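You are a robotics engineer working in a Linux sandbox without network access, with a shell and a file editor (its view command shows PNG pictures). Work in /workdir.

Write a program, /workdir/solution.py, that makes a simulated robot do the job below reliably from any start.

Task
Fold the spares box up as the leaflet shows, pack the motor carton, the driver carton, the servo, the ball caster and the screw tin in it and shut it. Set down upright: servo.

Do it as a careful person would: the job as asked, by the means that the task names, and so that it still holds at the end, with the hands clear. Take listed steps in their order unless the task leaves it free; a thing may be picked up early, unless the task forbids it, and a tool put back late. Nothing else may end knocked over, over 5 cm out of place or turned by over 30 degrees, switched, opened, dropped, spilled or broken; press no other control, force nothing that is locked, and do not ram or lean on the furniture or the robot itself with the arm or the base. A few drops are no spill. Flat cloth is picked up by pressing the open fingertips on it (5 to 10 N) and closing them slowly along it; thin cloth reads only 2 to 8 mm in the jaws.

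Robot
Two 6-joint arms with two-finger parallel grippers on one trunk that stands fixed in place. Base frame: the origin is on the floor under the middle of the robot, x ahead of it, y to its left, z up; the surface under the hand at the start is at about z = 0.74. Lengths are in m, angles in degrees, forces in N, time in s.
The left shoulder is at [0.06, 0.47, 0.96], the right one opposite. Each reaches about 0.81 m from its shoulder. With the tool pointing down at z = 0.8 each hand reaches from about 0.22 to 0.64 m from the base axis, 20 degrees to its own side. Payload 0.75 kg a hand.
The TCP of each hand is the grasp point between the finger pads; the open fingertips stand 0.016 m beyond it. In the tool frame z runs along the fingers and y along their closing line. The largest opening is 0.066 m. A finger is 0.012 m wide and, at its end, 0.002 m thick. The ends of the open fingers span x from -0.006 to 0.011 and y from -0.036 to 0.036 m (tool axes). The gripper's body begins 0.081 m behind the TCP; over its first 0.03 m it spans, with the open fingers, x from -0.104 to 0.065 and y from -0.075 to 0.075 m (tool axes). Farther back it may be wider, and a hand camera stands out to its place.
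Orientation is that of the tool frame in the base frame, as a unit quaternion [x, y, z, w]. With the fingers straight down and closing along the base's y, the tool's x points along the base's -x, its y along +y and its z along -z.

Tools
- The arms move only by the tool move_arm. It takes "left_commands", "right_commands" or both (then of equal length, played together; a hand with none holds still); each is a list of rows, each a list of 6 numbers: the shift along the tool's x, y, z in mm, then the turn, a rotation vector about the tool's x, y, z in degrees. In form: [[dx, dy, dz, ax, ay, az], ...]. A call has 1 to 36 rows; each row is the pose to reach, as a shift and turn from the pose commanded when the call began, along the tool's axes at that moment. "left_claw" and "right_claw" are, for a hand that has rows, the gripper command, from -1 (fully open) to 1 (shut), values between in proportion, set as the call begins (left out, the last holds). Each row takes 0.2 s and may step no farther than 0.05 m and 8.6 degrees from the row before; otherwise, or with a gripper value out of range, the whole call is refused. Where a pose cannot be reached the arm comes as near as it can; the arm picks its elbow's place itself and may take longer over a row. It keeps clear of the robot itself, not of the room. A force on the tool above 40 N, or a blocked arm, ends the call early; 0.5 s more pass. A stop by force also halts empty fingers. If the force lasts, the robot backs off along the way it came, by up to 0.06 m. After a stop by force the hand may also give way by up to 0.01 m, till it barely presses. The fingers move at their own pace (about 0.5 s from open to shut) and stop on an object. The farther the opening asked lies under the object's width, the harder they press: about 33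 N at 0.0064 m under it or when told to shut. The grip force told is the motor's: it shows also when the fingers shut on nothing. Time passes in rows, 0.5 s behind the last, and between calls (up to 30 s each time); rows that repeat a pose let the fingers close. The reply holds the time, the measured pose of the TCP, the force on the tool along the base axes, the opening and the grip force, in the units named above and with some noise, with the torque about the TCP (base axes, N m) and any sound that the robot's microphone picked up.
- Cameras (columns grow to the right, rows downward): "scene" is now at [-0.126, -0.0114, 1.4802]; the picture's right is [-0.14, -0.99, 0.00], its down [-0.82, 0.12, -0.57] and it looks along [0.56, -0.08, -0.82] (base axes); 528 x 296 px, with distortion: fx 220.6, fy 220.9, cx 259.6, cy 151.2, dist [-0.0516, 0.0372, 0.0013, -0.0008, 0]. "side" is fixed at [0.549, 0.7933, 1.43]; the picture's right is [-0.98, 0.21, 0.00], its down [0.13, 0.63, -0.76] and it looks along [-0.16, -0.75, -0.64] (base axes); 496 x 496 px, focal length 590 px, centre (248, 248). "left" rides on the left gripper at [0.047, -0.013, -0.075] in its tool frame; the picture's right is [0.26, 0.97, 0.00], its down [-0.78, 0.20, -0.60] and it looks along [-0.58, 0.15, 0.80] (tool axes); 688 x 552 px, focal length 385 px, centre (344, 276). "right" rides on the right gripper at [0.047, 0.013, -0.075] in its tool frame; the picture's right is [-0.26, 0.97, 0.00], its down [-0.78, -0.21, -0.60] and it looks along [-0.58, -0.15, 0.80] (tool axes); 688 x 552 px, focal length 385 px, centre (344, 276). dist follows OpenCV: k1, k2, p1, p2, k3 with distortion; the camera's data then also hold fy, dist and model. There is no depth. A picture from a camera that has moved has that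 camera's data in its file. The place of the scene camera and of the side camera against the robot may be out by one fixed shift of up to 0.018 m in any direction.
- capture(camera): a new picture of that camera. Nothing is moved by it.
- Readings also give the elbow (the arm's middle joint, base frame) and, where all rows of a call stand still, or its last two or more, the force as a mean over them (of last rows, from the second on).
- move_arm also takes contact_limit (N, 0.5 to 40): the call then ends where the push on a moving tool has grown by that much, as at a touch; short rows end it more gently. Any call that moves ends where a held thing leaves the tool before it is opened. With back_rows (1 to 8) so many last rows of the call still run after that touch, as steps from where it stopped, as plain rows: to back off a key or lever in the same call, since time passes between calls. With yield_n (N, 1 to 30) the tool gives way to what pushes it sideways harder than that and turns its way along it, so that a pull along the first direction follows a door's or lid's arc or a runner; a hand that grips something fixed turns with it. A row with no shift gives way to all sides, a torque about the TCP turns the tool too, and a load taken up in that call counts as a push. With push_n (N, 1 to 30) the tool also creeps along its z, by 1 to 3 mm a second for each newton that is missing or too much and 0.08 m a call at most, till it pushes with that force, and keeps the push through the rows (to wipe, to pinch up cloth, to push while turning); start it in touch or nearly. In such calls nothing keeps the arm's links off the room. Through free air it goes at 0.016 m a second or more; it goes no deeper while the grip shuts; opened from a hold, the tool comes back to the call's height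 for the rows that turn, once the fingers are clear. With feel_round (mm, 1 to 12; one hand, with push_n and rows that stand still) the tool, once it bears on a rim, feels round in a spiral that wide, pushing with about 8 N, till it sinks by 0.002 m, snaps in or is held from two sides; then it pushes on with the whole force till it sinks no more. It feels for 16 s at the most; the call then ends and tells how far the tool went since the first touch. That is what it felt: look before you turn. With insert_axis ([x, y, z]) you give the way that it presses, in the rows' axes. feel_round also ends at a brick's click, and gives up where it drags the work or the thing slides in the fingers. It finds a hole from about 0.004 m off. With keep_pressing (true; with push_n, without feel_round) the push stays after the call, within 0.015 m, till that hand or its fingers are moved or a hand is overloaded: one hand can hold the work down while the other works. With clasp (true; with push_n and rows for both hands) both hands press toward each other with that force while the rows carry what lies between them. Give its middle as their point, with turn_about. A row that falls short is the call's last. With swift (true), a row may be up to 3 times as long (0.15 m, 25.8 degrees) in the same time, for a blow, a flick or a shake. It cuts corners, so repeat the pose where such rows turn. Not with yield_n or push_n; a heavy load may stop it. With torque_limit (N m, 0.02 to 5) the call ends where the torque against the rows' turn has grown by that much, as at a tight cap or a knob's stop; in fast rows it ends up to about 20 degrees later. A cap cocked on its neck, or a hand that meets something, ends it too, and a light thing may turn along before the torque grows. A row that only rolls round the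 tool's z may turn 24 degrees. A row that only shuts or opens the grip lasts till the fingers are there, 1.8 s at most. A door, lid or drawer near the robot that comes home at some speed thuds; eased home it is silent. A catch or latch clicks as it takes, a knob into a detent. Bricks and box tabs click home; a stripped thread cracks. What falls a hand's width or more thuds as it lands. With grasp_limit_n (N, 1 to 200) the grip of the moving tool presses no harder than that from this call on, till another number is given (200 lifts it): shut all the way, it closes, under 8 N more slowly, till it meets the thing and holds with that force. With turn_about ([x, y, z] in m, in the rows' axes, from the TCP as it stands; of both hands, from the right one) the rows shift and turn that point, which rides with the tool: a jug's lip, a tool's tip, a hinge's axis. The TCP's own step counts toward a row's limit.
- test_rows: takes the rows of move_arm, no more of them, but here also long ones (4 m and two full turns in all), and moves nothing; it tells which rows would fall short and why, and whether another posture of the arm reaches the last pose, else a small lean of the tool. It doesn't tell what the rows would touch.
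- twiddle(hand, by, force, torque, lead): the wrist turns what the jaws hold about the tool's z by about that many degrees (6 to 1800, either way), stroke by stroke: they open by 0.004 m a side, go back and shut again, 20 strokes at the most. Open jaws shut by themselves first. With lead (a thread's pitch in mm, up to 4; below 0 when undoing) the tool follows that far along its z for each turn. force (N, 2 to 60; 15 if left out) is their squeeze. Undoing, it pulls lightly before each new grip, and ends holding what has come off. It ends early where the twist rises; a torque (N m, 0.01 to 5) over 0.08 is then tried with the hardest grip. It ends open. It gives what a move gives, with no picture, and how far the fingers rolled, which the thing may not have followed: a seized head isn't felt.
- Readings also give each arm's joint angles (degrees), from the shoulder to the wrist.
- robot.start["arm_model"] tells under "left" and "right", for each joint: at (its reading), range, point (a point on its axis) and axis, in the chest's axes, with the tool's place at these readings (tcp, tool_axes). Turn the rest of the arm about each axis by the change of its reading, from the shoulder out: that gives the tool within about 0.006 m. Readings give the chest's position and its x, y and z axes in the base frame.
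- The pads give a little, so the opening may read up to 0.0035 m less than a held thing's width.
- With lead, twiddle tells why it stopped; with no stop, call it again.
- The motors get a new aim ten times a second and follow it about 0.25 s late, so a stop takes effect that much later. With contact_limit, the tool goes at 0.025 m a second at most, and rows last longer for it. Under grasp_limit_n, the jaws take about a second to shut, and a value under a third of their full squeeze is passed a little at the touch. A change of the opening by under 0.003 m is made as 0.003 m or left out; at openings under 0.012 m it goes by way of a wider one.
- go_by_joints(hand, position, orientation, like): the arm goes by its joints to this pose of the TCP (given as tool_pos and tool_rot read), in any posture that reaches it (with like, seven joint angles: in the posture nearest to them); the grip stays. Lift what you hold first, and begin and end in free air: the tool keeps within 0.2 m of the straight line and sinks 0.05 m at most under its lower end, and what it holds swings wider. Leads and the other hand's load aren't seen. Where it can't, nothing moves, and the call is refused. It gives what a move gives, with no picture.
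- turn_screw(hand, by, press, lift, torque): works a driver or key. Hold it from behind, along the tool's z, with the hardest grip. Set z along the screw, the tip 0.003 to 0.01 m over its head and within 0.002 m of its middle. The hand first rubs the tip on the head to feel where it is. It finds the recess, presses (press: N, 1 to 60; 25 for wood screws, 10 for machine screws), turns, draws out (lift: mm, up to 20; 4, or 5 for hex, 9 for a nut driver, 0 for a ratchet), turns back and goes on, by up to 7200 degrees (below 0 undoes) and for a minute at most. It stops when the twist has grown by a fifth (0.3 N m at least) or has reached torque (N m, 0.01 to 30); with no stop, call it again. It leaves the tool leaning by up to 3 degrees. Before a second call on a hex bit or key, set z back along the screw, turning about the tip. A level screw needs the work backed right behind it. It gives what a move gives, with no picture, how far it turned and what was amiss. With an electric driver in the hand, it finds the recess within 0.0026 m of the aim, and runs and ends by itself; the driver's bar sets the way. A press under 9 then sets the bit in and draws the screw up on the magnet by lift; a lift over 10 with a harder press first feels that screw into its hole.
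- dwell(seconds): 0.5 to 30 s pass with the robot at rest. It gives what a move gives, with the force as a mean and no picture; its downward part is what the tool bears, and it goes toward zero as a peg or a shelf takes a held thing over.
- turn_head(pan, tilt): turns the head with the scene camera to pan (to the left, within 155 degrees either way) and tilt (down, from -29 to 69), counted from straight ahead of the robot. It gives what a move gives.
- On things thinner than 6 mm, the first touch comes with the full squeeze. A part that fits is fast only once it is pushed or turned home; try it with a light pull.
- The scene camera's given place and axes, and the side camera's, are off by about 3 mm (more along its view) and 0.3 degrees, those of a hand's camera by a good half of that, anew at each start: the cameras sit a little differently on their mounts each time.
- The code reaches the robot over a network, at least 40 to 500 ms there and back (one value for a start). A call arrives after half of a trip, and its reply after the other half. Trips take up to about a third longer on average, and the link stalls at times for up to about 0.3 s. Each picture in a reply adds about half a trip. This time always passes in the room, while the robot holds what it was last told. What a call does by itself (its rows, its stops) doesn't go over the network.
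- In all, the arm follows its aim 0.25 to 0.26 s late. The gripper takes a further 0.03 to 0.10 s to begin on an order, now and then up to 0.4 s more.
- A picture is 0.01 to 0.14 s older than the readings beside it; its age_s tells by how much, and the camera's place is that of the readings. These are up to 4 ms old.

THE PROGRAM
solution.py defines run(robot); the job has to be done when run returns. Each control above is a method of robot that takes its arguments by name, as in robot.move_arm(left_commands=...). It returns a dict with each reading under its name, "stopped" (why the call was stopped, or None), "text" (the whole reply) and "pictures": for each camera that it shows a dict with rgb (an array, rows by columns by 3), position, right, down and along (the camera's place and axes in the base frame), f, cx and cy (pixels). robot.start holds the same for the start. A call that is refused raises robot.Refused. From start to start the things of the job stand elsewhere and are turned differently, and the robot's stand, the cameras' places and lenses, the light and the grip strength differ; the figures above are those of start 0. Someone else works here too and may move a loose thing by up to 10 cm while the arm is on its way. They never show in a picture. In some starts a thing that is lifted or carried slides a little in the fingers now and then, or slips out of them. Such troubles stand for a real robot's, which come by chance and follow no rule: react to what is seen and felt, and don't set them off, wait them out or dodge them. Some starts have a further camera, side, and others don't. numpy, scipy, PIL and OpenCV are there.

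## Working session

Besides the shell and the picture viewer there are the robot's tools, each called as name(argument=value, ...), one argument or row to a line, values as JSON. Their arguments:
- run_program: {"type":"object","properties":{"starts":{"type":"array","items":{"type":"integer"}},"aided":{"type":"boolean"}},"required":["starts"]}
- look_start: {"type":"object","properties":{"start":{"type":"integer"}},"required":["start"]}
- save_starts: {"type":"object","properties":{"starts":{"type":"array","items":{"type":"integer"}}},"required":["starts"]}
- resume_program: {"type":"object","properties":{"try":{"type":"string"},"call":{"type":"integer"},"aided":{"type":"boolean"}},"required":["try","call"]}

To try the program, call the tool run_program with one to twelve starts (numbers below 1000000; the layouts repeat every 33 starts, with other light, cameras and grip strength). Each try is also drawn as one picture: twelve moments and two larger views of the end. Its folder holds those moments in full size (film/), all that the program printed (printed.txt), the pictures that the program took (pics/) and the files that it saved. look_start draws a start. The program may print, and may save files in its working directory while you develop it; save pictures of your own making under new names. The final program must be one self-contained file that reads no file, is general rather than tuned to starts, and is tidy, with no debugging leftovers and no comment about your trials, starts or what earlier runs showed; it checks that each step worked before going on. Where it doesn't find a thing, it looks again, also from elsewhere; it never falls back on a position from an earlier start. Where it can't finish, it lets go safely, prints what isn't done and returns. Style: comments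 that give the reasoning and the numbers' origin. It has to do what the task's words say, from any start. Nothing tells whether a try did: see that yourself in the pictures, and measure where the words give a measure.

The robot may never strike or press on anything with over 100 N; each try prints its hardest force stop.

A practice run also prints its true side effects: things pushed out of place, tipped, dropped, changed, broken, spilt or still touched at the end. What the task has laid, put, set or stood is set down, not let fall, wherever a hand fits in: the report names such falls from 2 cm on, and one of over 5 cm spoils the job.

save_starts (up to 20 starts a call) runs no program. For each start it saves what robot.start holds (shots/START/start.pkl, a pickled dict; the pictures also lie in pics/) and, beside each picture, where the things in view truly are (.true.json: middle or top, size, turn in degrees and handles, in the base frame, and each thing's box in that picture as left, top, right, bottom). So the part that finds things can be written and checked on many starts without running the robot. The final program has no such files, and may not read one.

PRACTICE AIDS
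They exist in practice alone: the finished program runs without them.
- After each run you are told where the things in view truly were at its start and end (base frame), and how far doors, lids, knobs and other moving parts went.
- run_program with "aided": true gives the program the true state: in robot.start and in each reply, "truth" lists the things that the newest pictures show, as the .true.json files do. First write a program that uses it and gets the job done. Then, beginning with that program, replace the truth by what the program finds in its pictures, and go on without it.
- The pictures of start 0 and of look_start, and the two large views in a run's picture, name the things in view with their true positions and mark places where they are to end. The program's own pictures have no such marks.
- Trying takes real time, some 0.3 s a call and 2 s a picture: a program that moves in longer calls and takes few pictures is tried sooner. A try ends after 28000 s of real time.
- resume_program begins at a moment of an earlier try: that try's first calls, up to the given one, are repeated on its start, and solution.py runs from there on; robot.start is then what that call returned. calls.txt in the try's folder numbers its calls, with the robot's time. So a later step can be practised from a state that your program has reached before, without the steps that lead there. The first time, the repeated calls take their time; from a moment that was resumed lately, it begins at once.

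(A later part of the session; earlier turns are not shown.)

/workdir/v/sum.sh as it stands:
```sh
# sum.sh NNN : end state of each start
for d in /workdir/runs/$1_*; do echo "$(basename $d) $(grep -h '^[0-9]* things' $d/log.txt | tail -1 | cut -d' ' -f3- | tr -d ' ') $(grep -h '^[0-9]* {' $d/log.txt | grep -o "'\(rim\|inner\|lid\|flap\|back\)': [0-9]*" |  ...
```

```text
truly, parts that move: spares box back wall turns from 90 (shut) to 0 (open) degrees: -0 at the start, -8.8 to 90.6 on the way, 87.3 at the end; spares box right side turns from 90 (shut) to 0 (open) degrees: 0 at the start, -0.1 to 131.4 on the way, 88.7 at the end; spares box front wall turns from 90 (shut) to 0 (open) degrees: -0 at the start, -1.1 to 91 on the way, 89.4 at the end; spares box left side turns from 90 (shut) to 0 (open) degrees: 0 at the start, -0.1 to 132.8 on the way, 89.1 at the end; spares box right back ear turns from 90 (shut) to 0 (open) degrees: 0 at the start, 0 to 141.9 on the way, 89.7 at the end; spares box wall top turns from 90 (shut) to 0 (open) degrees: -0 at the start, -0.1 to 97.1 on the way, 86.2 at the end; spares box right front ear turns from 90 (shut) to 0 (open) degrees: -0 at the start, -0.7 to 140.5 on the way, 89.6 at the end; spares box inner wall turns from 90 (shut) to 0 (open) degrees: 0 at the start, 0 to 109.5 on the way, 94.3 at the end

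start 1012: the program ran to its end; ended at 1395 s after 801 calls; force stops 0; side effects: none; picture: runs/074_start1012/film.png
truly, at the start (base frame, m): spares box middle [0.424, 0.088, 0.741], turned 15.0 degrees; motor carton middle [0.494, -0.147, 0.755], turned -127.0 degrees; spares box inside top [0.423, 0.089, 0.743], turned 15.0 degrees; driver carton middle [0.649, -0.164, 0.749], turned 96.0 degrees; servo middle [0.575, -0.14, 0.755], turned 173.0 degrees; ball caster middle [0.387, -0.184, 0.751], turned 55.0 degrees; screw tin middle [0.312, -0.142, 0.75], turned 90.0 degrees; spares box back wall middle [0.399, 0.184, 0.741], turned to -0.0 degrees (shut 90.0, open 0.0); spares box left side middle [0.313, 0.059, 0.741], turned to 0.0 degrees (shut 90.0, open 0.0); spares box left back ear middle [0.289, 0.154, 0.741], turned to 0.0 degrees (shut 90.0, open 0.0); spares box right side middle [0.534, 0.117, 0.741], turned to 0.0 degrees (shut 90.0, open 0.0); spares box right back ear middle [0.509, 0.212, 0.741], turned to 0.0 degrees (shut 90.0, open 0.0); spares box lid middle [0.375, 0.275, 0.741], turned to 0.0 degrees (shut 90.0, open 0.0); spares box front wall middle [0.449, -0.008, 0.741], turned to -0.0 degrees (shut 90.0, open 0.0); spares box left lid wing middle [0.273, 0.251, 0.741], turned to 0.0 degrees (shut 90.0, open 0.0); spares box wall top middle [0.456, -0.033, 0.741], turned to -0.0 degrees (shut 90.0, open 0.0)
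truly, at the end (base frame, m): green plug middle [0.331, -0.415, 0.746], turned -90.0 degrees; yellow plug middle [0.331, -0.37, 0.746], turned -90.0 degrees; green lead middle [0.455, -0.417, 0.743]; orange plug middle [0.331, -0.325, 0.746], turned -90.0 degrees; yellow lead middle [0.455, -0.372, 0.743]; orange lead middle [0.455, -0.327, 0.743]; red plug middle [0.331, -0.28, 0.746], turned -90.0 degrees; red lead middle [0.455, -0.282, 0.743]; green plug middle [0.579, -0.415, 0.746], turned -90.0 degrees; yellow plug middle [0.579, -0.37, 0.746], turned -90.0 degrees; orange t-shirt middle [0.533, 0.74, 0.77], its own corners (two of the hem, then the upper outer ends) [[0.456, 0.76, 0.742], [0.522, 0.711, 0.745], [0.521, 0.654, 0.741], [0.478, 0.829, 0.741]], the middle of its top edge [0.632, 0.715, 0.749], 18% lying open; orange plug middle [0.579, -0.325, 0.746], turned -90.0 degrees; red plug middle [0.579, -0.28, 0.746], turned -90.0 degrees
truly, parts that move: spares box back wall turns from 90 (shut) to 0 (open) degrees: -0 at the start, -2.5 to 90.6 on the way, 87.2 at the end; spares box left side turns from 90 (shut) to 0 (open) degrees: 0 at the start, -0.1 to 130.8 on the way, 88.6 at the end; spares box left back ear turns from 90 (shut) to 0 (open) degrees: 0 at the start, 0 to 142.3 on the way, 89.5 at the end; spares box right side turns from 90 (shut) to 0 (open) degrees: 0 at the start, -0.1 to 131.5 on the way, 89.1 at the end; spares box right back ear turns from 90 (shut) to 0 (open) degrees: 0 at the start, 0 to 142 on the way, 89.5 at the end; spares box lid turns from 90 (shut) to 0 (open) degrees: 0 at the start, -12.3 to 92.8 on the way, 92.8 at the end; spares box front wall turns from 90 (shut) to 0 (open) degrees: -0 at the start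, -1.2 to 91.1 on the way, 89.4 at the end; spares box left lid wing turns from 90 (shut) to 0 (open) degrees: 0 at the start, -0.6 to 140.2 on the way, 87.4 at the end

start 1013: the program ran to its end; ended at 1759 s after 899 calls; force stops 0; side effects: none; picture: runs/074_start1013/film.png
truly, at the start (base frame, m): spares box middle [0.367, 0.147, 0.741], turned -21.0 degrees; motor carton middle [0.544, -0.049, 0.755], turned 67.0 degrees; spares box inside top [0.368, 0.149, 0.743], turned -21.0 degrees; driver carton middle [0.455, -0.099, 0.749], turned -26.0 degrees; servo middle [0.589, -0.124, 0.755], turned 180.0 degrees; ball caster middle [0.281, -0.136, 0.751], turned 13.0 degrees; screw tin middle [0.291, -0.067, 0.75], turned 19.0 degrees; red plug middle [0.281, -0.23, 0.746], turned -90.0 degrees; red lead middle [0.405, -0.232, 0.743]; orange plug middle [0.281, -0.275, 0.746], turned -90.0 degrees; spares box inner wall middle [0.313, 0.007, 0.741], turned to 0.0 degrees (shut 90.0, open 0.0); orange lead middle [0.405, -0.277, 0.743]; yellow plug middle [0.281, -0.32, 0.746], turned -90.0 degrees; spares box wall top middle [0.322, 0.031, 0.741], turned to -0.0 degrees (shut 90.0, open 0.0); spares box right front ear middle [0.437, 0.011, 0.741], turned to -0.0 degrees (shut 90.0, open 0.0); spares box left front ear middle [0.224, 0.094, 0.741], turned to -0.0 degrees (shut 90.0, open 0.0)
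truly, at the end (base frame, m): spares box middle [0.378, 0.061, 0.741], turned 6.0 degrees; motor carton middle [0.429, 0.074, 0.758], turned 95.0 degrees; spares box inside top [0.378, 0.063, 0.743], turned 6.0 degrees; driver carton middle [0.336, 0.036, 0.752], turned 96.0 degrees; servo middle [0.387, 0.044, 0.758], turned -84.0 degrees; ball caster middle [0.379, 0.102, 0.754], turned 13.0 degrees; screw tin middle [0.328, 0.093, 0.753], turned 39.0 degrees; green plug middle [0.281, -0.365, 0.746], turned -90.0 degrees; green lead middle [0.405, -0.367, 0.743]; yellow plug middle [0.281, -0.32, 0.746], turned -90.0 degrees; spares box lid flap middle [0.366, 0.183, 0.932], turned to 3.3 degrees (shut 90.0, open 0.0); yellow lead middle [0.405, -0.322, 0.743]; orange plug middle [0.281, -0.275, 0.746], turned -90.0 degrees; orange lead middle [0.405, -0.277, 0.743]; green plug middle [0.529, -0.365, 0.746], turned -90.0 degrees; spares box lid middle [0.366, 0.177, 0.843], turned to 44.3 degrees (shut 90.0, open 0.0)
truly, parts that move: spares box inner wall turns from 90 (shut) to 0 (open) degrees: 0 at the start, 0 to 110 on the way, 95.8 at the end; spares box wall top turns from 90 (shut) to 0 (open) degrees: -0 at the start, -0.1 to 96.6 on the way, 83.2 at the end; spares box right front ear turns from 90 (shut) to 0 (open) degrees: -0 at the start, -0.9 to 138.4 on the way, 89.6 at the end; spares box left front ear turns from 90 (shut) to 0 (open) degrees: -0 at the start, -1.1 to 140.8 on the way, 89.6 at the end; spares box left lid wing turns from 90 (shut) to 0 (open) degrees: 0 at the start, -0.2 to 147.1 on the way, 87.9 at the end; spares box lid flap turns from 90 (shut) to 0 (open) degrees: 0 at the start, -15.4 to 104.5 on the way, 3.3 at the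 end; spares box lid turns from 90 (shut) to 0 (open) degrees: 0 at the start, -1.6 to 83.3 on the way, 44.3 at the end; spares box left back ear turns from 90 (shut) to 0 (open) degrees: 0 at the start, 0 to 142.9 on the way, 85.1 at the end
beginning the step anew: the left arm cannot reach [0.466 0.146 0.898]

start 1014: the program ran to its end; ended at 1606 s after 748 calls; force stops 0; side effects: none; picture: runs/074_start1014/film.png
truly, at the start (base frame, m): spares box middle [0.39, 0.085, 0.741], turned 20.0 degrees; motor carton middle [0.489, -0.167, 0.755], turned 50.0 degrees; spares box inside top [0.39, 0.086, 0.743], turned 20.0 degrees; driver carton middle [0.38, -0.152, 0.749], turned 112.0 degrees; servo middle [0.608, -0.182, 0.755], turned -175.0 degrees; ball caster middle [0.369, -0.225, 0.751], turned -96.0 degrees; screw tin middle [0.275, -0.178, 0.75], turned -165.0 degrees; spares box left side middle [0.283, 0.046, 0.741], turned to 0.0 degrees (shut 90.0, open 0.0); spares box front wall middle [0.424, -0.009, 0.741], turned to -0.0 degrees (shut 90.0, open 0.0); spares box back wall middle [0.357, 0.178, 0.741], turned to -0.0 degrees (shut 90.0, open 0.0); spares box left back ear middle [0.25, 0.139, 0.741], turned to 0.0 degrees (shut 90.0, open 0.0); spares box left front ear middle [0.317, -0.05, 0.741], turned to -0.0 degrees (shut 90.0, open 0.0); spares box wall top middle [0.432, -0.033, 0.741], turned to -0.0 degrees (shut 90.0, open 0.0); spares box inner wall middle [0.441, -0.057, 0.741], turned to 0.0 degrees (shut 90.0, open 0.0); spares box right side middle [0.498, 0.123, 0.741], turned to 0.0 degrees (shut 90.0, open 0.0); red plug middle [0.281, -0.28, 0.746], turned -90.0 degrees
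truly, at the end (base frame, m): green plug middle [0.281, -0.415, 0.746], turned -90.0 degrees; green lead middle [0.405, -0.417, 0.743]; yellow plug middle [0.281, -0.37, 0.746], turned -90.0 degrees; yellow lead middle [0.405, -0.372, 0.743]; orange plug middle [0.281, -0.325, 0.746], turned -90.0 degrees; orange lead middle [0.405, -0.327, 0.743]; green plug middle [0.529, -0.415, 0.746], turned -90.0 degrees; red plug middle [0.281, -0.28, 0.746], turned -90.0 degrees; red lead middle [0.405, -0.282, 0.743]; yellow plug middle [0.529, -0.37, 0.746], turned -90.0 degrees; orange plug middle [0.529, -0.325, 0.746], turned -90.0 degrees; orange t-shirt middle [0.483, 0.74, 0.77], its own corners (two of the hem, then the upper outer ends) [[0.405, 0.761, 0.742], [0.472, 0.711, 0.745], [0.471, 0.654, 0.741], [0.428, 0.829, 0.741]], the middle of its top edge [0.582, 0.715, 0.749], 18% lying open; red plug middle [0.529, -0.28, 0.746], turned -90.0 degrees; wiring chart middle [0.689, -0.625, 0.873], turned -90.0 degrees
truly, parts that move: spares box left side turns from 90 (shut) to 0 (open) degrees: 0 at the start, -0.1 to 130.4 on the way, 88.6 at the end; spares box front wall turns from 90 (shut) to 0 (open) degrees: -0 at the start, -1.2 to 91.4 on the way, 89.4 at the end; spares box back wall turns from 90 (shut) to 0 (open) degrees: -0 at the start, -1.3 to 90.6 on the way, 87.2 at the end; spares box left back ear turns from 90 (shut) to 0 (open) degrees: 0 at the start, 0 to 142.6 on the way, 89.5 at the end; spares box left front ear turns from 90 (shut) to 0 (open) degrees: -0 at the start, -1.9 to 140.9 on the way, 89.6 at the end; spares box wall top turns from 90 (shut) to 0 (open) degrees: -0 at the start, -0.2 to 96.7 on the way, 83.4 at the end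; spares box inner wall turns from 90 (shut) to 0 (open) degrees: 0 at the start, 0 to 109.7 on the way, 95.9 at the end; spares box right side turns from 90 (shut) to 0 (open) degrees: 0 at the start, -0.1 to 131.1 on the way, 89.2 at the end

start 1015: the program ran to its end; ended at 1535 s after 781 calls; force stops 0; side effects: none; picture: runs/074_start1015/film.png
truly, at the start (base frame, m): spares box middle [0.391, 0.063, 0.741], turned -27.0 degrees; motor carton middle [0.595, -0.227, 0.755], turned 42.0 degrees; spares box inside top [0.391, 0.064, 0.743], turned -27.0 degrees; driver carton middle [0.313, -0.236, 0.749], turned -15.0 degrees; servo middle [0.553, -0.144, 0.755], turned -54.0 degrees; ball caster middle [0.507, -0.235, 0.751], turned 51.0 degrees; screw tin middle [0.353, -0.162, 0.75], turned 46.0 degrees; spares box front wall middle [0.346, -0.026, 0.741], turned to -0.0 degrees (shut 90.0, open 0.0); spares box left side middle [0.288, 0.114, 0.741], turned to 0.0 degrees (shut 90.0, open 0.0); spares box wall top middle [0.334, -0.049, 0.741], turned to -0.0 degrees (shut 90.0, open 0.0); spares box left front ear middle [0.243, 0.023, 0.741], turned to -0.0 degrees (shut 90.0, open 0.0); spares box inner wall middle [0.323, -0.072, 0.741], turned to 0.0 degrees (shut 90.0, open 0.0); red lead middle [0.455, -0.332, 0.743]; orange lead middle [0.455, -0.377, 0.743]; spares box back wall middle [0.435, 0.151, 0.741], turned to -0.0 degrees (shut 90.0, open 0.0); spares box right side middle [0.493, 0.011, 0.741], turned to 0.0 degrees (shut 90.0, open 0.0)
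truly, at the end (base frame, m): green plug middle [0.331, -0.465, 0.746], turned -90.0 degrees; yellow plug middle [0.331, -0.42, 0.746], turned -90.0 degrees; orange plug middle [0.331, -0.375, 0.746], turned -90.0 degrees; green lead middle [0.455, -0.467, 0.743]; yellow lead middle [0.455, -0.422, 0.743]; red plug middle [0.331, -0.33, 0.746], turned -90.0 degrees; orange lead middle [0.455, -0.377, 0.743]; red lead middle [0.455, -0.332, 0.743]; green plug middle [0.579, -0.465, 0.746], turned -90.0 degrees; orange t-shirt middle [0.533, 0.69, 0.77], its own corners (two of the hem, then the upper outer ends) [[0.456, 0.71, 0.742], [0.522, 0.661, 0.745], [0.521, 0.604, 0.741], [0.478, 0.779, 0.741]], the middle of its top edge [0.632, 0.665, 0.749], 18% lying open; yellow plug middle [0.579, -0.42, 0.746], turned -90.0 degrees; orange plug middle [0.579, -0.375, 0.746], turned -90.0 degrees; red plug middle [0.579, -0.33, 0.746], turned -90.0 degrees
truly, parts that move: spares box front wall turns from 90 (shut) to 0 (open) degrees: -0 at the start, -1.7 to 91.2 on the way, 89.5 at the end; spares box left side turns from 90 (shut) to 0 (open) degrees: 0 at the start, -0.1 to 130.7 on the way, 88.6 at the end; spares box wall top turns from 90 (shut) to 0 (open) degrees: -0 at the start, -0.1 to 95.7 on the way, 83.4 at the end; spares box left front ear turns from 90 (shut) to 0 (open) degrees: -0 at the start, -1.9 to 141.9 on the way, 89.6 at the end; spares box inner wall turns from 90 (shut) to 0 (open) degrees: 0 at the start, 0 to 109 on the way, 97.1 at the end; spares box back wall turns from 90 (shut) to 0 (open) degrees: -0 at the start, -2.4 to 90.6 on the way, 87.2 at the end; spares box right side turns from 90 (shut) to 0 (open) degrees: 0 at the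 start, -0.1 to 131 on the way, 89.1 at the end; spares box left lid wing turns from 90 (shut) to 0 (open) degrees: 0 at the start, -0.2 to 144.2 on the way, 87.5 at the end

start 1016: the program ran to its end; ended at 1682 s after 862 calls; force stops 0; side effects: none; picture: runs/074_start1016/film.png
truly, at the start (base frame, m): spares box middle [0.435, 0.098, 0.741], turned 0.0 degrees; motor carton middle [0.628, -0.105, 0.755], turned -30.0 degrees; spares box inside top [0.434, 0.1, 0.743], turned 0.0 degrees; driver carton middle [0.487, -0.131, 0.749], turned -140.0 degrees; servo middle [0.382, -0.158, 0.755], turned -71.0 degrees; ball caster middle [0.292, -0.205, 0.751], turned -53.0 degrees; screw tin middle [0.321, -0.109, 0.75], turned -80.0 degrees; spares box left side middle [0.32, 0.097, 0.741], turned to 0.0 degrees (shut 90.0, open 0.0); spares box left front ear middle [0.321, -0.004, 0.741], turned to -0.0 degrees (shut 90.0, open 0.0); spares box left back ear middle [0.32, 0.196, 0.741], turned to 0.0 degrees (shut 90.0, open 0.0); spares box front wall middle [0.435, -0.001, 0.741], turned to -0.0 degrees (shut 90.0, open 0.0); spares box wall top middle [0.435, -0.027, 0.741], turned to -0.0 degrees (shut 90.0, open 0.0); spares box back wall middle [0.434, 0.197, 0.741], turned to -0.0 degrees (shut 90.0, open 0.0); red plug middle [0.331, -0.28, 0.746], turned -90.0 degrees; spares box inner wall middle [0.435, -0.053, 0.741], turned to 0.0 degrees (shut 90.0, open 0.0); orange plug middle [0.331, -0.325, 0.746], turned -90.0 degrees
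truly, at the end (base frame, m): green plug middle [0.331, -0.415, 0.746], turned -90.0 degrees; yellow plug middle [0.331, -0.37, 0.746], turned -90.0 degrees; green lead middle [0.455, -0.417, 0.743]; orange plug middle [0.331, -0.325, 0.746], turned -90.0 degrees; yellow lead middle [0.455, -0.372, 0.743]; orange lead middle [0.455, -0.327, 0.743]; red plug middle [0.331, -0.28, 0.746], turned -90.0 degrees; red lead middle [0.455, -0.282, 0.743]; green plug middle [0.579, -0.415, 0.746], turned -90.0 degrees; yellow plug middle [0.579, -0.37, 0.746], turned -90.0 degrees; orange t-shirt middle [0.533, 0.74, 0.77], its own corners (two of the hem, then the upper outer ends) [[0.456, 0.76, 0.742], [0.522, 0.711, 0.745], [0.521, 0.654, 0.741], [0.478, 0.829, 0.741]], the middle of its top edge [0.632, 0.715, 0.749], 18% lying open; orange plug middle [0.579, -0.325, 0.746], turned -90.0 degrees; red plug middle [0.579, -0.28, 0.746], turned -90.0 degrees
truly, parts that move: spares box left side turns from 90 (shut) to 0 (open) degrees: 0 at the start, -0.1 to 130.5 on the way, 88.8 at the end; spares box left front ear turns from 90 (shut) to 0 (open) degrees: -0 at the start, -0.9 to 140.9 on the way, 89.6 at the end; spares box left back ear turns from 90 (shut) to 0 (open) degrees: 0 at the start, 0 to 142.9 on the way, 89.4 at the end; spares box front wall turns from 90 (shut) to 0 (open) degrees: -0 at the start, -2.7 to 91.4 on the way, 89.5 at the end; spares box wall top turns from 90 (shut) to 0 (open) degrees: -0 at the start, -0.1 to 97.5 on the way, 84 at the end; spares box back wall turns from 90 (shut) to 0 (open) degrees: -0 at the start, -4 to 90.6 on the way, 87.1 at the end; spares box inner wall turns from 90 (shut) to 0 (open) degrees: 0 at the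 start, 0 to 107.5 on the way, 96.5 at the end; spares box lid flap turns from 90 (shut) to 0 (open) degrees: 0 at the start, -16 to 104.9 on the way, 85.4 at the end
beginning the step anew: the box has been moved
beginning the step anew: the box has been moved
beginning the step anew: the motor carton is not between the fingers
```

```bash
cd /workdir; sh v/sum.sh 074 2>&1 | head -80; wc -l src/*.py
```

```text
074_start1005 screw[-45,37,13]ball[6,39,14]motor[53,-2,18]drive[-49,-28,12]servo[4,-28,18] back:87 lid:93 flap:85 rim:84 inner:96  0U t1831 cpu65
074_start1006 screw[-46,40,13]ball[5,41,14]motor[54,6,18]drive[-46,-20,12]servo[6,-21,18] flap:85 back:87 lid:93 rim:84 inner:96  0U t1768 cpu57
074_start1007 screw[-45,38,13]ball[7,41,14]motor[52,8,18]drive[-45,-20,12]servo[6,-22,18] rim:85 back:87 inner:95 lid:93 flap:85  1U t1850 cpu64
074_start1008 screw[-45,37,13]ball[7,41,14]motor[53,10,18]drive[-45,-23,12]servo[7,-21,18] back:87 rim:86 inner:95 flap:85 lid:93  0U t1964 cpu76
074_start1009 screw[-47,37,13]ball[6,39,14]motor[53,7,18]drive[-46,-24,12]servo[271,-233,10]t90  2U t2578 cpu173
074_start1010 screw[-46,37,13]ball[6,41,14]motor[55,11,18]drive[-44,-19,12]servo[8,-16,18] back:87 rim:84 inner:96 flap:85 lid:93  1U t1763 cpu63
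074_start1011 screw[-48,38,13]ball[6,39,14]motor[53,7,18]drive[-48,-24,12]servo[7,-24,18] back:87 rim:86 inner:94 flap:85 lid:93  0U t1898 cpu64
074_start1012 screw[-45,39,13]ball[8,41,14]motor[53,9,18]drive[-44,-20,12]servo[7,-20,18] back:87 lid:93 rim:88 flap:86 inner:92  0U t1751 cpu63
074_start1013 screw[-46,37,13]ball[5,41,14]motor[52,8,18]drive[-44,-20,12]servo[7,-18,18] inner:96 rim:83 flap:3 lid:44 back:41  1U t2136 cpu75
074_start1014 screw[-45,39,13]ball[8,42,14]motor[54,11,18]drive[-44,-19,12]servo[7,-20,18] back:87 rim:83 inner:96 flap:86 lid:93  0U t1983 cpu57
074_start1015 screw[-45,36,13]ball[8,40,14]motor[53,7,18]drive[-44,-22,12]servo[6,-21,18] rim:83 inner:97 back:87 lid:93 flap:85  0U t1842 cpu61
074_start1016 screw[-46,39,13]ball[7,39,14]motor[54,9,18]drive[-48,-20,12]servo[5,-23,18] rim:84 back:87 inner:96 flap:85 lid:93  3U t2004 cpu107
   112 src/a_head.py
   309 src/b_arm.py
    57 src/c_box.py
   225 src/d_see.py
   353 src/e_watch.py
   487 src/f_fold.py
   465 src/g_items.py
   328 src/h_job.py
  2336 total
```

```bash
cd /workdir; cat src/f_fold.py
```

```text
# ---------------------------------------------------------------- folding

# The points below are the blank's own (see blank), moved by the few millimetres that a fingertip
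# needs. Only the pads' flat faces stick to card, so panels are clamped and turned where possible.
SOAK = 20               # s: a crease that is held bent so long stays some 8 degrees farther over


def lean(du=0.0, dv=0.0):
    """Direction of the fingers when the hand leans over towards +u and +v (degrees)."""
    return -unit([np.tan(du * DEG), np.tan(dv * DEG), 1])


def rest(bent):
    """Angle to which a crease springs back after it was bent that far (measured on this card)."""
    return 0.55 * bent - 4


def fingertip(side, width):
    """End of one finger's pad in the tool frame."""
    return TIP + (0, side * width / 2, 0)


class Folder(Watcher):
    """The moves that turn the blank into a box. self.box is its pose, self.angles its creases."""

    def at(self, p, along, closing, tip=TIP):
        """Tool pose that puts `tip` on the point p (mm); all directions in the box frame."""
        R = self.box[:3, :3] @ tool_axes(along, closing)
        return pose(R, apply(self.box, np.divide(p, 1000)) - R @ tip)

    def where(self, hand, tip=TIP):
        """Where that point of the hand is in the box frame (mm)."""
        return apply(inv(self.box) @ self.arms[hand].now, tip) * 1000

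    def spot(self, panel, point):
        """Where a point of the flat blank is now."""
        return apply(fold(self.angles)[panel], point)

    def come(self, hand, T, width, way=UP, check=True):
        """Cross over above everything, see that the box is still there, and come straight to T.

        There is no need to `check` while the other hand holds the box.
        """
        self.rise(hand)
        self.travel(hand, self.above(T, way, 0.04))
        if check:
            self.check_box()
        self.follow(hand, [T], width=width, free=True, grasp_limit_n=FULL)
        if check:
            self.check_box()

    def pin(self, hand, point, along, closing):
        """Hold the card down on the table with the shut fingers."""
        self.come(hand, self.at([*point, 14], along, closing), 0)
        self.follow(hand, [self.at([*point, 6], along, closing)], push=-UP * 8)

    def carry(self, hand, place):
        """Slide the box, which that hand holds, to a place (x, y, turn)."""
        goal = on_table(*place)
        T = goal @ inv(self.box) @ self.arms[hand].goal
        self.follow(hand, [T], step=0.02)
        self.settle(hand, T)
        self.box = goal

    def roll(self, hand, crease, axis, angle, count, step=0.004, push=None):
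        """Turn the hand, from its last aim and in `count` stages, about a crease that lies on the table."""
        T, point = self.arms[hand].goal, apply(self.box, np.r_[crease, CARD / 2] / 1000)
        poses = [about(T, point, self.box[:3, :3] @ axis, a) for a in np.linspace(0, angle, count + 1)[1:]]
        self.follow(hand, poses, step=step, push=push, onward=True)

    def soak(self, seconds=SOAK):
        self.take(self.robot.dwell(seconds=seconds))

    def drag(self, places):
        """Press the open fingertips on the flat blank's middle and lead it through these poses."""
        hand, arm, push = "left", self.arms["left"], -UP * 7
        out = apply(self.box, [0, 0.035, 0]) - arm.shoulder
        out = self.box[:3, :3].T @ unit(out * (1, 1, 0))
        middle = [0, 35 if self.angles["side", FAR] < 45 else 15, CARD]
        for back in (0, 15, 30, 45):
            T = self.at(middle, np.tan(back * DEG) * out - Z, np.cross(Z, out))
            poses = [B @ inv(self.box) @ T for B in places]
            if all(self.reaches(hand, shifted(P, UP * 0.04)) for P in [T, *poses]):
                break
        self.come(hand, shifted(T, UP * 0.01), OPEN)
        self.follow(hand, [T], step=0.004, push=push)
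        self.follow(hand, poses, step=0.015, push=push, hold=2, onward=True)
        short = (poses[-1] - arm.now)[:3, 3] * (1, 1, 0)        # the table's friction holds it back
        self.follow(hand, [shifted(poses[-1], np.clip(short, -0.015, 0.015))], push=push, onward=True)
        self.box = places[-1]

    def haul(self, place):
        """Take a standing side wall between the pads, which squares the box to them, and slide it.

        False if no wall stands yet, or no hand reaches it.
        """
        goal = on_table(*place)
        for hand, s, tilt in product(HANDS, (FAR, NEAR), (0, 30, 55)):
            wall = fold({("side", s): max(self.angles["side", s], 78)})["side", s]
            side = self.arms[hand].side
            T = self.at(apply(wall, [112 * s, 20 * side, CARD / 2]),
                        -s * wall[:3, 0] - np.tan(tilt * DEG) * side * V, side * -s * wall[:3, 2])
            if self.angles["side", s] > 65 and all(self.reaches(hand, B @ inv(self.box) @ shifted(T, UP * z))
                                                   for B in (self.box, goal) for z in (0, 0.06)):
                self.come(hand, T, 0.05)
                self.grip(hand, 0, rows=4)
                self.carry(hand, place)
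                self.grip(hand, 0.024)
                return True
        return False

    # -------- side walls and ears

    def raise_ear(self, s):
        """Bend the rear ear up from flat, so that there is something to take hold of.

        One finger holds the side wall down, the other presses on the ear's edge, and the hand rolls
        about the first. At 8 N the pad takes the edge along to 44 degrees without buckling the card.
        """
        hand, arm, side = "left", self.arms["left"], -s
        slant = 2.8 / 62.7      # the outer finger reaches down beside the card
        T = self.at([115.5 * s, 65.5, CARD], -Z - slant * V, side * V, fingertip(-side, OPEN))
        self.come(hand, shifted(T, UP * 0.011), OPEN)
        self.settle(hand, shifted(T, UP * 0.007))
        self.follow(hand, [T], step=0.004, push=-UP * 4)
        self.grip(hand, 0, rows=6, grasp_limit_n=5)
        self.note("shut %s %s" % (self.where(hand, fingertip(-side, arm.width)).round(1), self.where(hand, fingertip(side, arm.width)).round(1)))
        self.follow(hand, [T], step=0.004, push=-UP * 14)
        self.grip(hand, 0, grasp_limit_n=8)
        pivot = apply(arm.now, fingertip(-side, arm.width))
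        turns = [about(arm.now, pivot, self.box[:3, 0], a) for a in np.r_[np.arange(1, 8), np.linspace(8, 44, 8)]]
        self.follow(hand, turns, step=0.004, push=-UP * 14)
        self.note("pinched", hand)
        self.follow(hand, [shifted(arm.now, UP * 0.004)], hold=0)
        self.follow(hand, [shifted(arm.now, UP * 0.008)], width=OPEN, grasp_limit_n=FULL)
        self.rise(hand)

    def tip_side(self, s):
        """Take the raised rear ear by its edges and tip the side wall up with it. Returns where it should rest."""
        hand, arm, start = "left", self.arms["left"], self.angles["side", s]
        middle = self.spot(("ear", s, REAR), [115.5 * s, 98.5, CARD / 2])
        T = self.at([*middle[:2], 4.5], -Z, U)
        self.come(hand, shifted(T, UP * 0.011), 0.058)
        self.settle(hand, T)
        # A wall that is already partly up may stand up between the closing jaws. They stop
        # short of clamping it, which would swing the whole blank round by the ear's angle.
        self.grip(hand, 0.013, rows=4)
        self.note("ear grip", hand)
        start, roll = (start, 54) if arm.width > 0.025 else (70, 40)     # until the hand's body nears the table
        self.roll(hand, (91.5 * s, 0), -s * V, roll, 9, push=-UP * 3)
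        self.soak(SOAK if start > 10 else 1)
        self.note("tipped", hand)
        # It is led back to where it rests; all the way if the wall has got between the jaws.
        back = min(0.45 * (start + roll) + 3, roll) if arm.width > 0.02 else roll
        self.roll(hand, (91.5 * s, 0), s * V, back, 4, step=0.008)
        self.grip(hand, 0.056)
        self.follow(hand, [shifted(arm.now, -arm.now[:3, 2] * 0.06)])
        return rest(start + roll)

    def crease_side(self, s, place):
        """Close the jaws on the side wall, which stands it up, and lay it over 47 degrees beyond that."""
        hand = "left"
        edge = self.spot(("side", s), [137.5 * s, 0, 0])[0]
        middle = s * max(91.5, abs(edge) + 7 - 33)      # the outer finger comes down 7 mm beside its edge
        T = self.at([middle, 0, CARD], -Z, U)
        self.come(hand, shifted(T, UP * 0.011), OPEN)
        self.follow(hand, [T], step=0.004, push=-UP * 3)
        self.grip(hand, 0, rows=5)
        self.note("clamped", hand)
        self.carry(hand, place)
        self.roll(hand, (middle, 0), -s * V, 47, 9, push=-UP * 5)
        self.note("over", hand)
        self.soak(30)
        self.roll(hand, (middle, 0), s * V, 50, 7, step=0.008)
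        self.grip(hand, 0.04)
        self.rise(hand)

    def hold_ear(self, s, e, side, angle):
        """Tool pose with that ear between the pads; the wrist has the ear's whole turn before it."""
        frame = fold({("side", s): side, ("ear", s, e): angle})["ear", s, e]
        return self.at(apply(frame, [117.5 * s, 111.5 * e, CARD / 2]), -s * frame[:3, 0], -e * frame[:3, 2])

    def crease_ear(self, s, e):
        """Clamp the ear of a standing side wall and turn it in with the wrist, to 142 degrees, from
        where it springs back to 80. True if it has stayed between the pads."""
        hand, side, start = "left", max(self.angles["side", s], 78), self.angles["ear", s, e]
        self.come(hand, self.hold_ear(s, e, side, start), 0.05, check=False)
        self.grip(hand, 0, rows=4)
        self.note("ear clamp", hand)
        if self.arms[hand].width < 0.001:
            self.rise(hand)
            return False
        # The wall is stood upright on the way, or the ear's lower edge would run into the floor.
        self.follow(hand, [self.hold_ear(s, e, np.interp(a, [start, start + 40], [side, 87]), a)
                           for a in np.linspace(start, 142, 22)], step=0.008)
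        held = self.arms[hand].width > 0.001
        self.soak()
        self.note("ear over", hand)
        self.follow(hand, [self.hold_ear(s, e, np.interp(a, [80, 142], [side, 87]), a)
                           for a in np.linspace(142, 80, 9)], step=0.01)
        self.grip(hand, 0.024)
        self.rise(hand)
        return held

    # -------- front wall

    def tip_front(self):
        """Hold the box by an ear and tip it over its front edge: the table bends the front wall up."""
        hand, ear = "left", ("ear", NEAR, REAR)
        self.come(hand, self.hold_ear(NEAR, REAR, self.angles["side", NEAR], self.angles[ear]), 0.04)
        self.grip(hand, 0)
        self.follow(hand, [self.hold_ear(NEAR, REAR, 88, 90)], step=0.005)
        self.roll(hand, (0, -76.5), U, 60, 11, step=0.015)
        self.soak()
        self.note("tipped", hand)
        self.roll(hand, (0, -76.5), -U, 60, 11, step=0.02)
        self.grip(hand, 0.024)
        self.rise(hand)

    def hold_side(self, place):
        """Take the near side wall and keep it upright, as a stop for the front wall, and the box down."""
        wall = fold({("side", NEAR): 88.5})["side", NEAR]

        def grasp(out=0):
            return self.at(apply(wall, [-106, 28, CARD / 2 - out]), wall[:3, 0] - 0.5 * V, wall[:3, 2])

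        self.come("left", grasp(4), 0.036)
        self.grip("left", 0)
        self.box = on_table(*place)
        self.follow("left", [grasp()], step=0.01)
        self.settle("left", grasp())
        self.follow("left", [grasp()], push=-UP * 7)

    def roll_front(self):
        """The upper finger turns the inner wall over while the lower one backs the front wall.

        Each stage gives the angles of front wall, rim and inner wall, and the hand's tilt. Of three
        creases in a row, the one with the longest lever gives first, so the front wall leads.
        """
        hand = "right"
        start = [self.angles[n] for n in ("front", "rim", "inner")]

        def upper(angles, tilt, width, reach=35, back=0):
            """The upper fingertip on the inner wall (43.2 mm wide), `reach` mm from its crease."""
            edge = apply(fold(dict(zip(("front", "rim", "inner"), angles)))["inner"], [-20, -171.7, 0])
            slope = max(110 - tilt, sum(angles))
            reach = np.interp(sum(angles), [50, 90], [28, reach])
            tip = edge + (43.2 - reach) * np.array([0, np.cos(slope * DEG), -np.sin(slope * DEG)]) - back * V
            return self.at(tip, lean(0, -tilt), V, fingertip(1, width))

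        def ahead(*stages):
            """A wall that has sprung back from an earlier attempt is past the first stages."""
            return [upper(*stage) for stage in stages if sum(stage[0]) > sum(start) + 4]

        # The jaws open only when the wall is high enough for the lower finger to clear the table.
        if sum(start) < 66:
            self.come(hand, upper(start, 38, 0, back=14), 0, check=False)
            self.follow(hand, [upper(start, 38, 0), *ahead(((35, 7, 6), 38, 0)), upper((50, 11, 9), 38, 0)], step=0.008)
            self.note("third", hand)
            self.follow(hand, [upper((50, 11, 9), 38, 0.044)], hold=2, relax=False, onward=True)
            self.follow(hand, ahead(((58, 15, 12), 38, 0.044), ((65, 20, 15), 38, 0.044)),
                        step=0.008, width=0.044, onward=True)
        else:
            self.come(hand, upper(start, 38, 0.044, back=14), 0.044, check=False)
            self.follow(hand, [upper(start, 38, 0.044)], step=0.008)
        self.note("half", hand)
        push = self.press(hand, ahead(*[(angles, tilt, 0.044) for angles, tilt in (
            ((71, 24, 19), 40), ((77, 28, 23), 42), ((81, 33, 27), 44), ((84, 37, 30), 44), ((86, 42, 36), 34),
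            ((87, 48, 42), 25), ((88, 52, 46), 21), ((88, 56, 50), 19))]), self.box[:3, :3] @ (0, 2, -1))
        push = self.press(hand, [upper(angles, 16, 0.034, reach) for angles, reach in (
            ((88, 60, 54), 28), ((88, 66, 60), 30), ((88, 72, 66), 32))], push, width=0.034)
        self.press(hand, [upper((88, 72, 66), tilt, 0.034, 32) for tilt in (8, 0)], push)

    def squeeze_front(self):
        """Reach down past the inner wall's edge, where the lever is longest, and shut the jaws.

        If they stall, the hand pulls as well. True once the wall is as thin as it should be.
        """
        hand = "right"
        for pull in (0, 6, 12):
            push = self.press(hand, [self.at([-20, -63, z], -Z, V) for z in (18, 12, 7, 5)], (0, 0, -3), width=0.033)
            # The outer pad may stick on the front wall; then the push has to grow till it slides.
            for _ in range(4):
                if self.where(hand)[2] > 6:
                    push = self.press(hand, [self.at([-20, -63, 2], -Z, V)], push)
            self.note("narrow", hand)
            self.follow(hand, [self.at([-20, -73, 5], -Z, V)] * 3, width=0, hold=3,
                        push=self.box[:3, :3] @ (0, -pull, np.clip(push[2], -10, -5)), firm=False, onward=True)
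            self.note("squeezed", hand)
            if self.arms[hand].width < FRONT_WALL:
                return True
        return False

    def lock_tabs(self):
        """The squeezed wall has its tabs over the slots. Rolling the hand inwards shears it: the
        inner pad takes the inner half down, and the tabs click in at about 10 degrees."""
        hand = "right"
        # The arm is nearly stretched, so the wrist stays where it is and the box slides instead.
        poses = [self.at([-20, -73 - WRIST * 1000 * a * DEG, 10], lean(0, a), V) for a in range(0, 17, 4)]
        if self.where(hand)[2] < 7:     # on the floor, the inner finger could not sink
            self.grip(hand, 0.013)
            self.follow(hand, poses[:1])
            self.grip(hand, 0)
        self.grip("left", 0.024)
        self.away("left")
        for _ in range(3):
            self.grip(hand, 0, grasp_limit_n=FULL)
            self.follow(hand, poses, step=0.008, hold=2, push=-UP * 4, firm=False, onward=True)
            self.note("slid", hand)
            self.grip(hand, 0, grasp_limit_n=5)     # on the way back the pads have to slide
            self.follow(hand, poses[::-1], step=0.015, push=-UP * 2, firm=False, onward=True)
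            if self.locked:
                break

    def leave_front(self):
        """A wall that springs open between the pads would be lifted along, so they open wide."""
        self.follow("right", [self.arms["right"].now], width=OPEN, hold=4, grasp_limit_n=FULL)
        self.away("right")

    @property
    def locked(self):
        """Each of the front wall's two tabs clicks as it goes into its slot."""
        return self.clicks >= 2

    def take_front(self, hand, u=0, height=22):
        """Clamp the standing front wall from above. True if it is as thin as it should be."""
        self.come(hand, self.at([u, -73, height], -Z, V), 0.03)
        self.grip(hand, 0)
        return 2 * CARD / 1000 < self.arms[hand].width < FRONT_WALL

    # -------- the lid's creases

    def tip_back(self, place):
        """Tip the empty tray over its rear edge, so that the table bends the back wall up."""
        hand = "left"
        self.take_front(hand)
        self.carry(hand, place)
        self.roll(hand, (0, 76.5), -U, 88, 15, step=0.02)
        self.soak()
        self.note("tipped", hand)
        self.roll(hand, (0, 76.5), U, 88, 15, step=0.025)
        self.grip(hand, 0.04)
        self.rise(hand)

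    def hold_wing(self, s, angle, off=0.0):
        """Tool pose with that wing between the pads, or `off` it; 25 degrees askew, to clear the lid."""
        frame = fold({**self.angles, ("wing", s): angle})["wing", s]
        along = -frame[:3, :3] @ (np.cos(25 * DEG) * V + np.sin(25 * DEG) * s * U)
        return self.at(apply(frame, [114 * s, 230, CARD / 2]) - off * along, along, s * frame[:3, 2])

    def crease_wing(self, s):
        """Clamp the wing from the lid's free end and turn it in to 150 degrees, so that it rests at 87
        and will pass inside the side wall. True if it has stayed between the pads."""
        hand, start = "left", max(self.angles["wing", s], 15 * s)
        T = self.hold_wing(s, start)
        self.come(hand, T, 0.056, way=-T[:3, 2], check=False)
        self.grip(hand, 0)
        self.note("wing clamp", hand)
        self.follow(hand, [self.hold_wing(s, a) for a in np.linspace(start, 150, 24)], step=0.008)
        self.note("wing over", hand)
        held = self.arms[hand].width > 0.001
        self.soak()
        self.follow(hand, [self.hold_wing(s, a) for a in np.linspace(150, 88, 10)], step=0.01)
        self.grip(hand, 0.024)
        self.follow(hand, [self.hold_wing(s, 88, 70)])
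        return held

    def hold_flap(self, back, angle, off=0.0):
        frame = fold({"back": back, "flap": angle})["flap"]
        return self.at(apply(frame, [0, 285 + off, CARD / 2]), -frame[:3, 1], -frame[:3, 2])

    def crease_flap(self):
        """Clamp the flap from its free edge and turn it over the lid, but only so far that it rests at
        62 degrees: the lid has no catch, and is held shut by the flap's spring against the front wall."""
        hand, back = "left", self.angles["back"] + 0.75 * self.angles["lid"]
        T = self.hold_flap(back, 10)
        self.come(hand, T, 0.056, way=-T[:3, 2], check=False)
        self.grip(hand, 0)
        self.note("flap clamp", hand)
        if self.arms[hand].width < 0.001:
            raise Upset("the flap is not between the fingers")
        self.follow(hand, [self.hold_flap(back, a) for a in np.linspace(10, 106, 24)], step=0.02)
        self.note("flap over", hand)
        # Folded over the lid, the flap hardly shows against it; the jaws tell that it has come along.
        self.angles["flap"] = 62 if self.arms[hand].width > 0.001 else 20
        self.soak()
        self.follow(hand, [self.hold_flap(back, a) for a in np.linspace(106, 62, 8)], step=0.02)
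        self.grip(hand, 0.024)
        self.follow(hand, [self.hold_flap(back, 62, 60)])

    # -------- shutting the lid

    def behind_lid(self, back, lid, off=0.0):
        """The shut fingers against the lid; close to its hinge if that is already creased."""
        frame = fold({"back": back, "lid": lid})["lid"]
        pitch = np.interp(back + lid, [35, 100], [5, 35]) * DEG
        reach = np.interp(lid, [15, 40], [np.interp(back + lid, [50, 100], [232, 205]), 138])
        return self.at(apply(frame, [0, reach, -off]), [0, -np.cos(pitch), -np.sin(pitch)], -Z)

    def span(self, point, lid, way, width):
        """One fingertip on a point, and the other on the lid, that `way` along it from there."""
        frame = fold({"back": 90, "lid": lid})["lid"]
        _, v, z = apply(inv(frame), point)
        closing = way * unit(point - apply(frame, [0, v + way * np.sqrt((1000 * width) ** 2 - z ** 2), 0]))
        return self.at(point, np.cross(closing, U), closing, fingertip(way, width))

    def over_hinge(self, lid, off=0.0):
        return self.span(np.array([0, 78.5 + off, 36]), lid, 1, 0.06)

    def over_flap(self, lid, flap):
        return self.span(apply(fold({"back": 90, "lid": lid, "flap": flap})["flap"], [0, 286, 0]), lid, -1, 0.047)

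    def before_front(self, off=0.0, height=24):
        return self.at([0, -78.5 - off, height], lean(0, -45), -U)

    def on_lid(self, height):
        return self.at([0, -22, height], lean(0, -5), V, fingertip(1, OPEN))

    def lift_lid(self):
        """With the right hand holding the front wall, the left one pushes the back wall upright."""
        back, lid = self.angles["back"], self.angles["lid"]
        T = self.behind_lid(back, lid, 12)
        self.rise("left")
        self.travel("left", shifted(T, UP * 0.05 - T[:3, 2] * 0.1))
        self.follow("left", [shifted(T, -T[:3, 2] * 0.07), T], width=0, free=True)
        self.follow("left", [self.behind_lid(b, np.interp(b, [back, back + 25], [lid, max(lid, 12)]))
                             for b in np.linspace(back, 90, 10)], step=0.015)
        self.note("up", "left")

    def lower_lid(self):
        """The left hand, astride the hinge, bends the lid over while the right one stops the box."""
        self.grip("right", 0.024)
        self.follow("right", [shifted(self.arms["right"].now, UP * 0.05)], hold=0)
        self.follow("right", [self.before_front(45, 75), self.before_front(25)], width=0.06)
        self.follow("right", [self.before_front(4)], step=0.006)
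        self.settle("right", self.before_front(3))
        self.note("stop", "right")
        T, start = self.arms["left"].goal, np.clip(self.angles["lid"], 20, 50)
        self.follow("left", [shifted(T, T[:3, 1] * 0.03)], step=0.01, width=0.06)
        self.follow("left", [self.over_hinge(a, np.interp(a, [15, 50], [12, 0])) for a in np.linspace(start, 54, 8)],
                    step=0.006, onward=True)
        self.press("left", [self.over_hinge(a) for a in (58, 60)], self.box[:3, :3] @ (0, -1, -2), most=10)
        self.note("lid 60", "left")

    def tuck_flap(self):
        """The right hand, astride the lid's front edge, bends the flap in and leads it down."""
        hand, T = "right", self.over_flap(66, 62)
        self.follow(hand, [self.before_front(45, 60), self.at([0, -125, 140], -Z, V), shifted(T, UP * 0.055)],
                    width=0.047)
        self.follow(hand, [T], step=0.008)
        self.note("taken", hand)
        self.cap("side")
        # The left hand leans out of the way and only backs the back wall from here on.
        self.follow("left", [self.at([0, 78.5, 36], lean(0, 60), V, fingertip(1, 0.06))], step=0.01)
        self.note("backing", "left")
        push = (0, 0, -2)
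        # The flap's edge passes the rim at 75 degrees. If it lands on it, it is bent in further.
        for flap in (114, 124):
            push = self.press(hand, [self.over_flap(68, flap - a) for a in (34, 18, 6, 0)], push)
            self.cap("side")
            poses = [self.over_flap(a, flap) for a in (71, 74, 77, 79, 79)]
            self.press(hand, poses, push)
            self.cap("side")
            self.note("entered", hand)
            if apply(self.arms[hand].now, TIP)[2] - apply(poses[-1], TIP)[2] < 0.004:
                break
        # The front finger has to come above the rim before the jaws open, or it would drag the box.
        self.follow(hand, [self.at([0, -22, 68], lean(0, 3), V, fingertip(1, 0.047))], step=0.008, onward=True)

    def press_home(self):
        """Press the lid down with one finger. True if that gets down to the walls' height of 48 mm."""
        hand = "right"
        self.press(hand, [self.on_lid(z) for z in (68, 57, 50, 47, 47)], (0, 0, -3), most=14, width=OPEN)
        self.note("home", hand)
        height = self.where(hand, fingertip(1, OPEN))[2]
        self.follow(hand, [self.on_lid(90)], step=0.012)
        return height < 54

    def seat_rim(self):
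        """Gripping shears the front wall by the play of its tabs; a press on its top levels it."""
        hand, T = "right", self.at([0, -71, 48], lean(0, -5), -U)
        self.come(hand, shifted(T, UP * 0.012), OPEN, check=False)
        self.follow(hand, [shifted(T, UP * 0.001)], step=0.004)
        self.follow(hand, [T], hold=4, push=-UP * 15)
        self.note("seated", hand)
```

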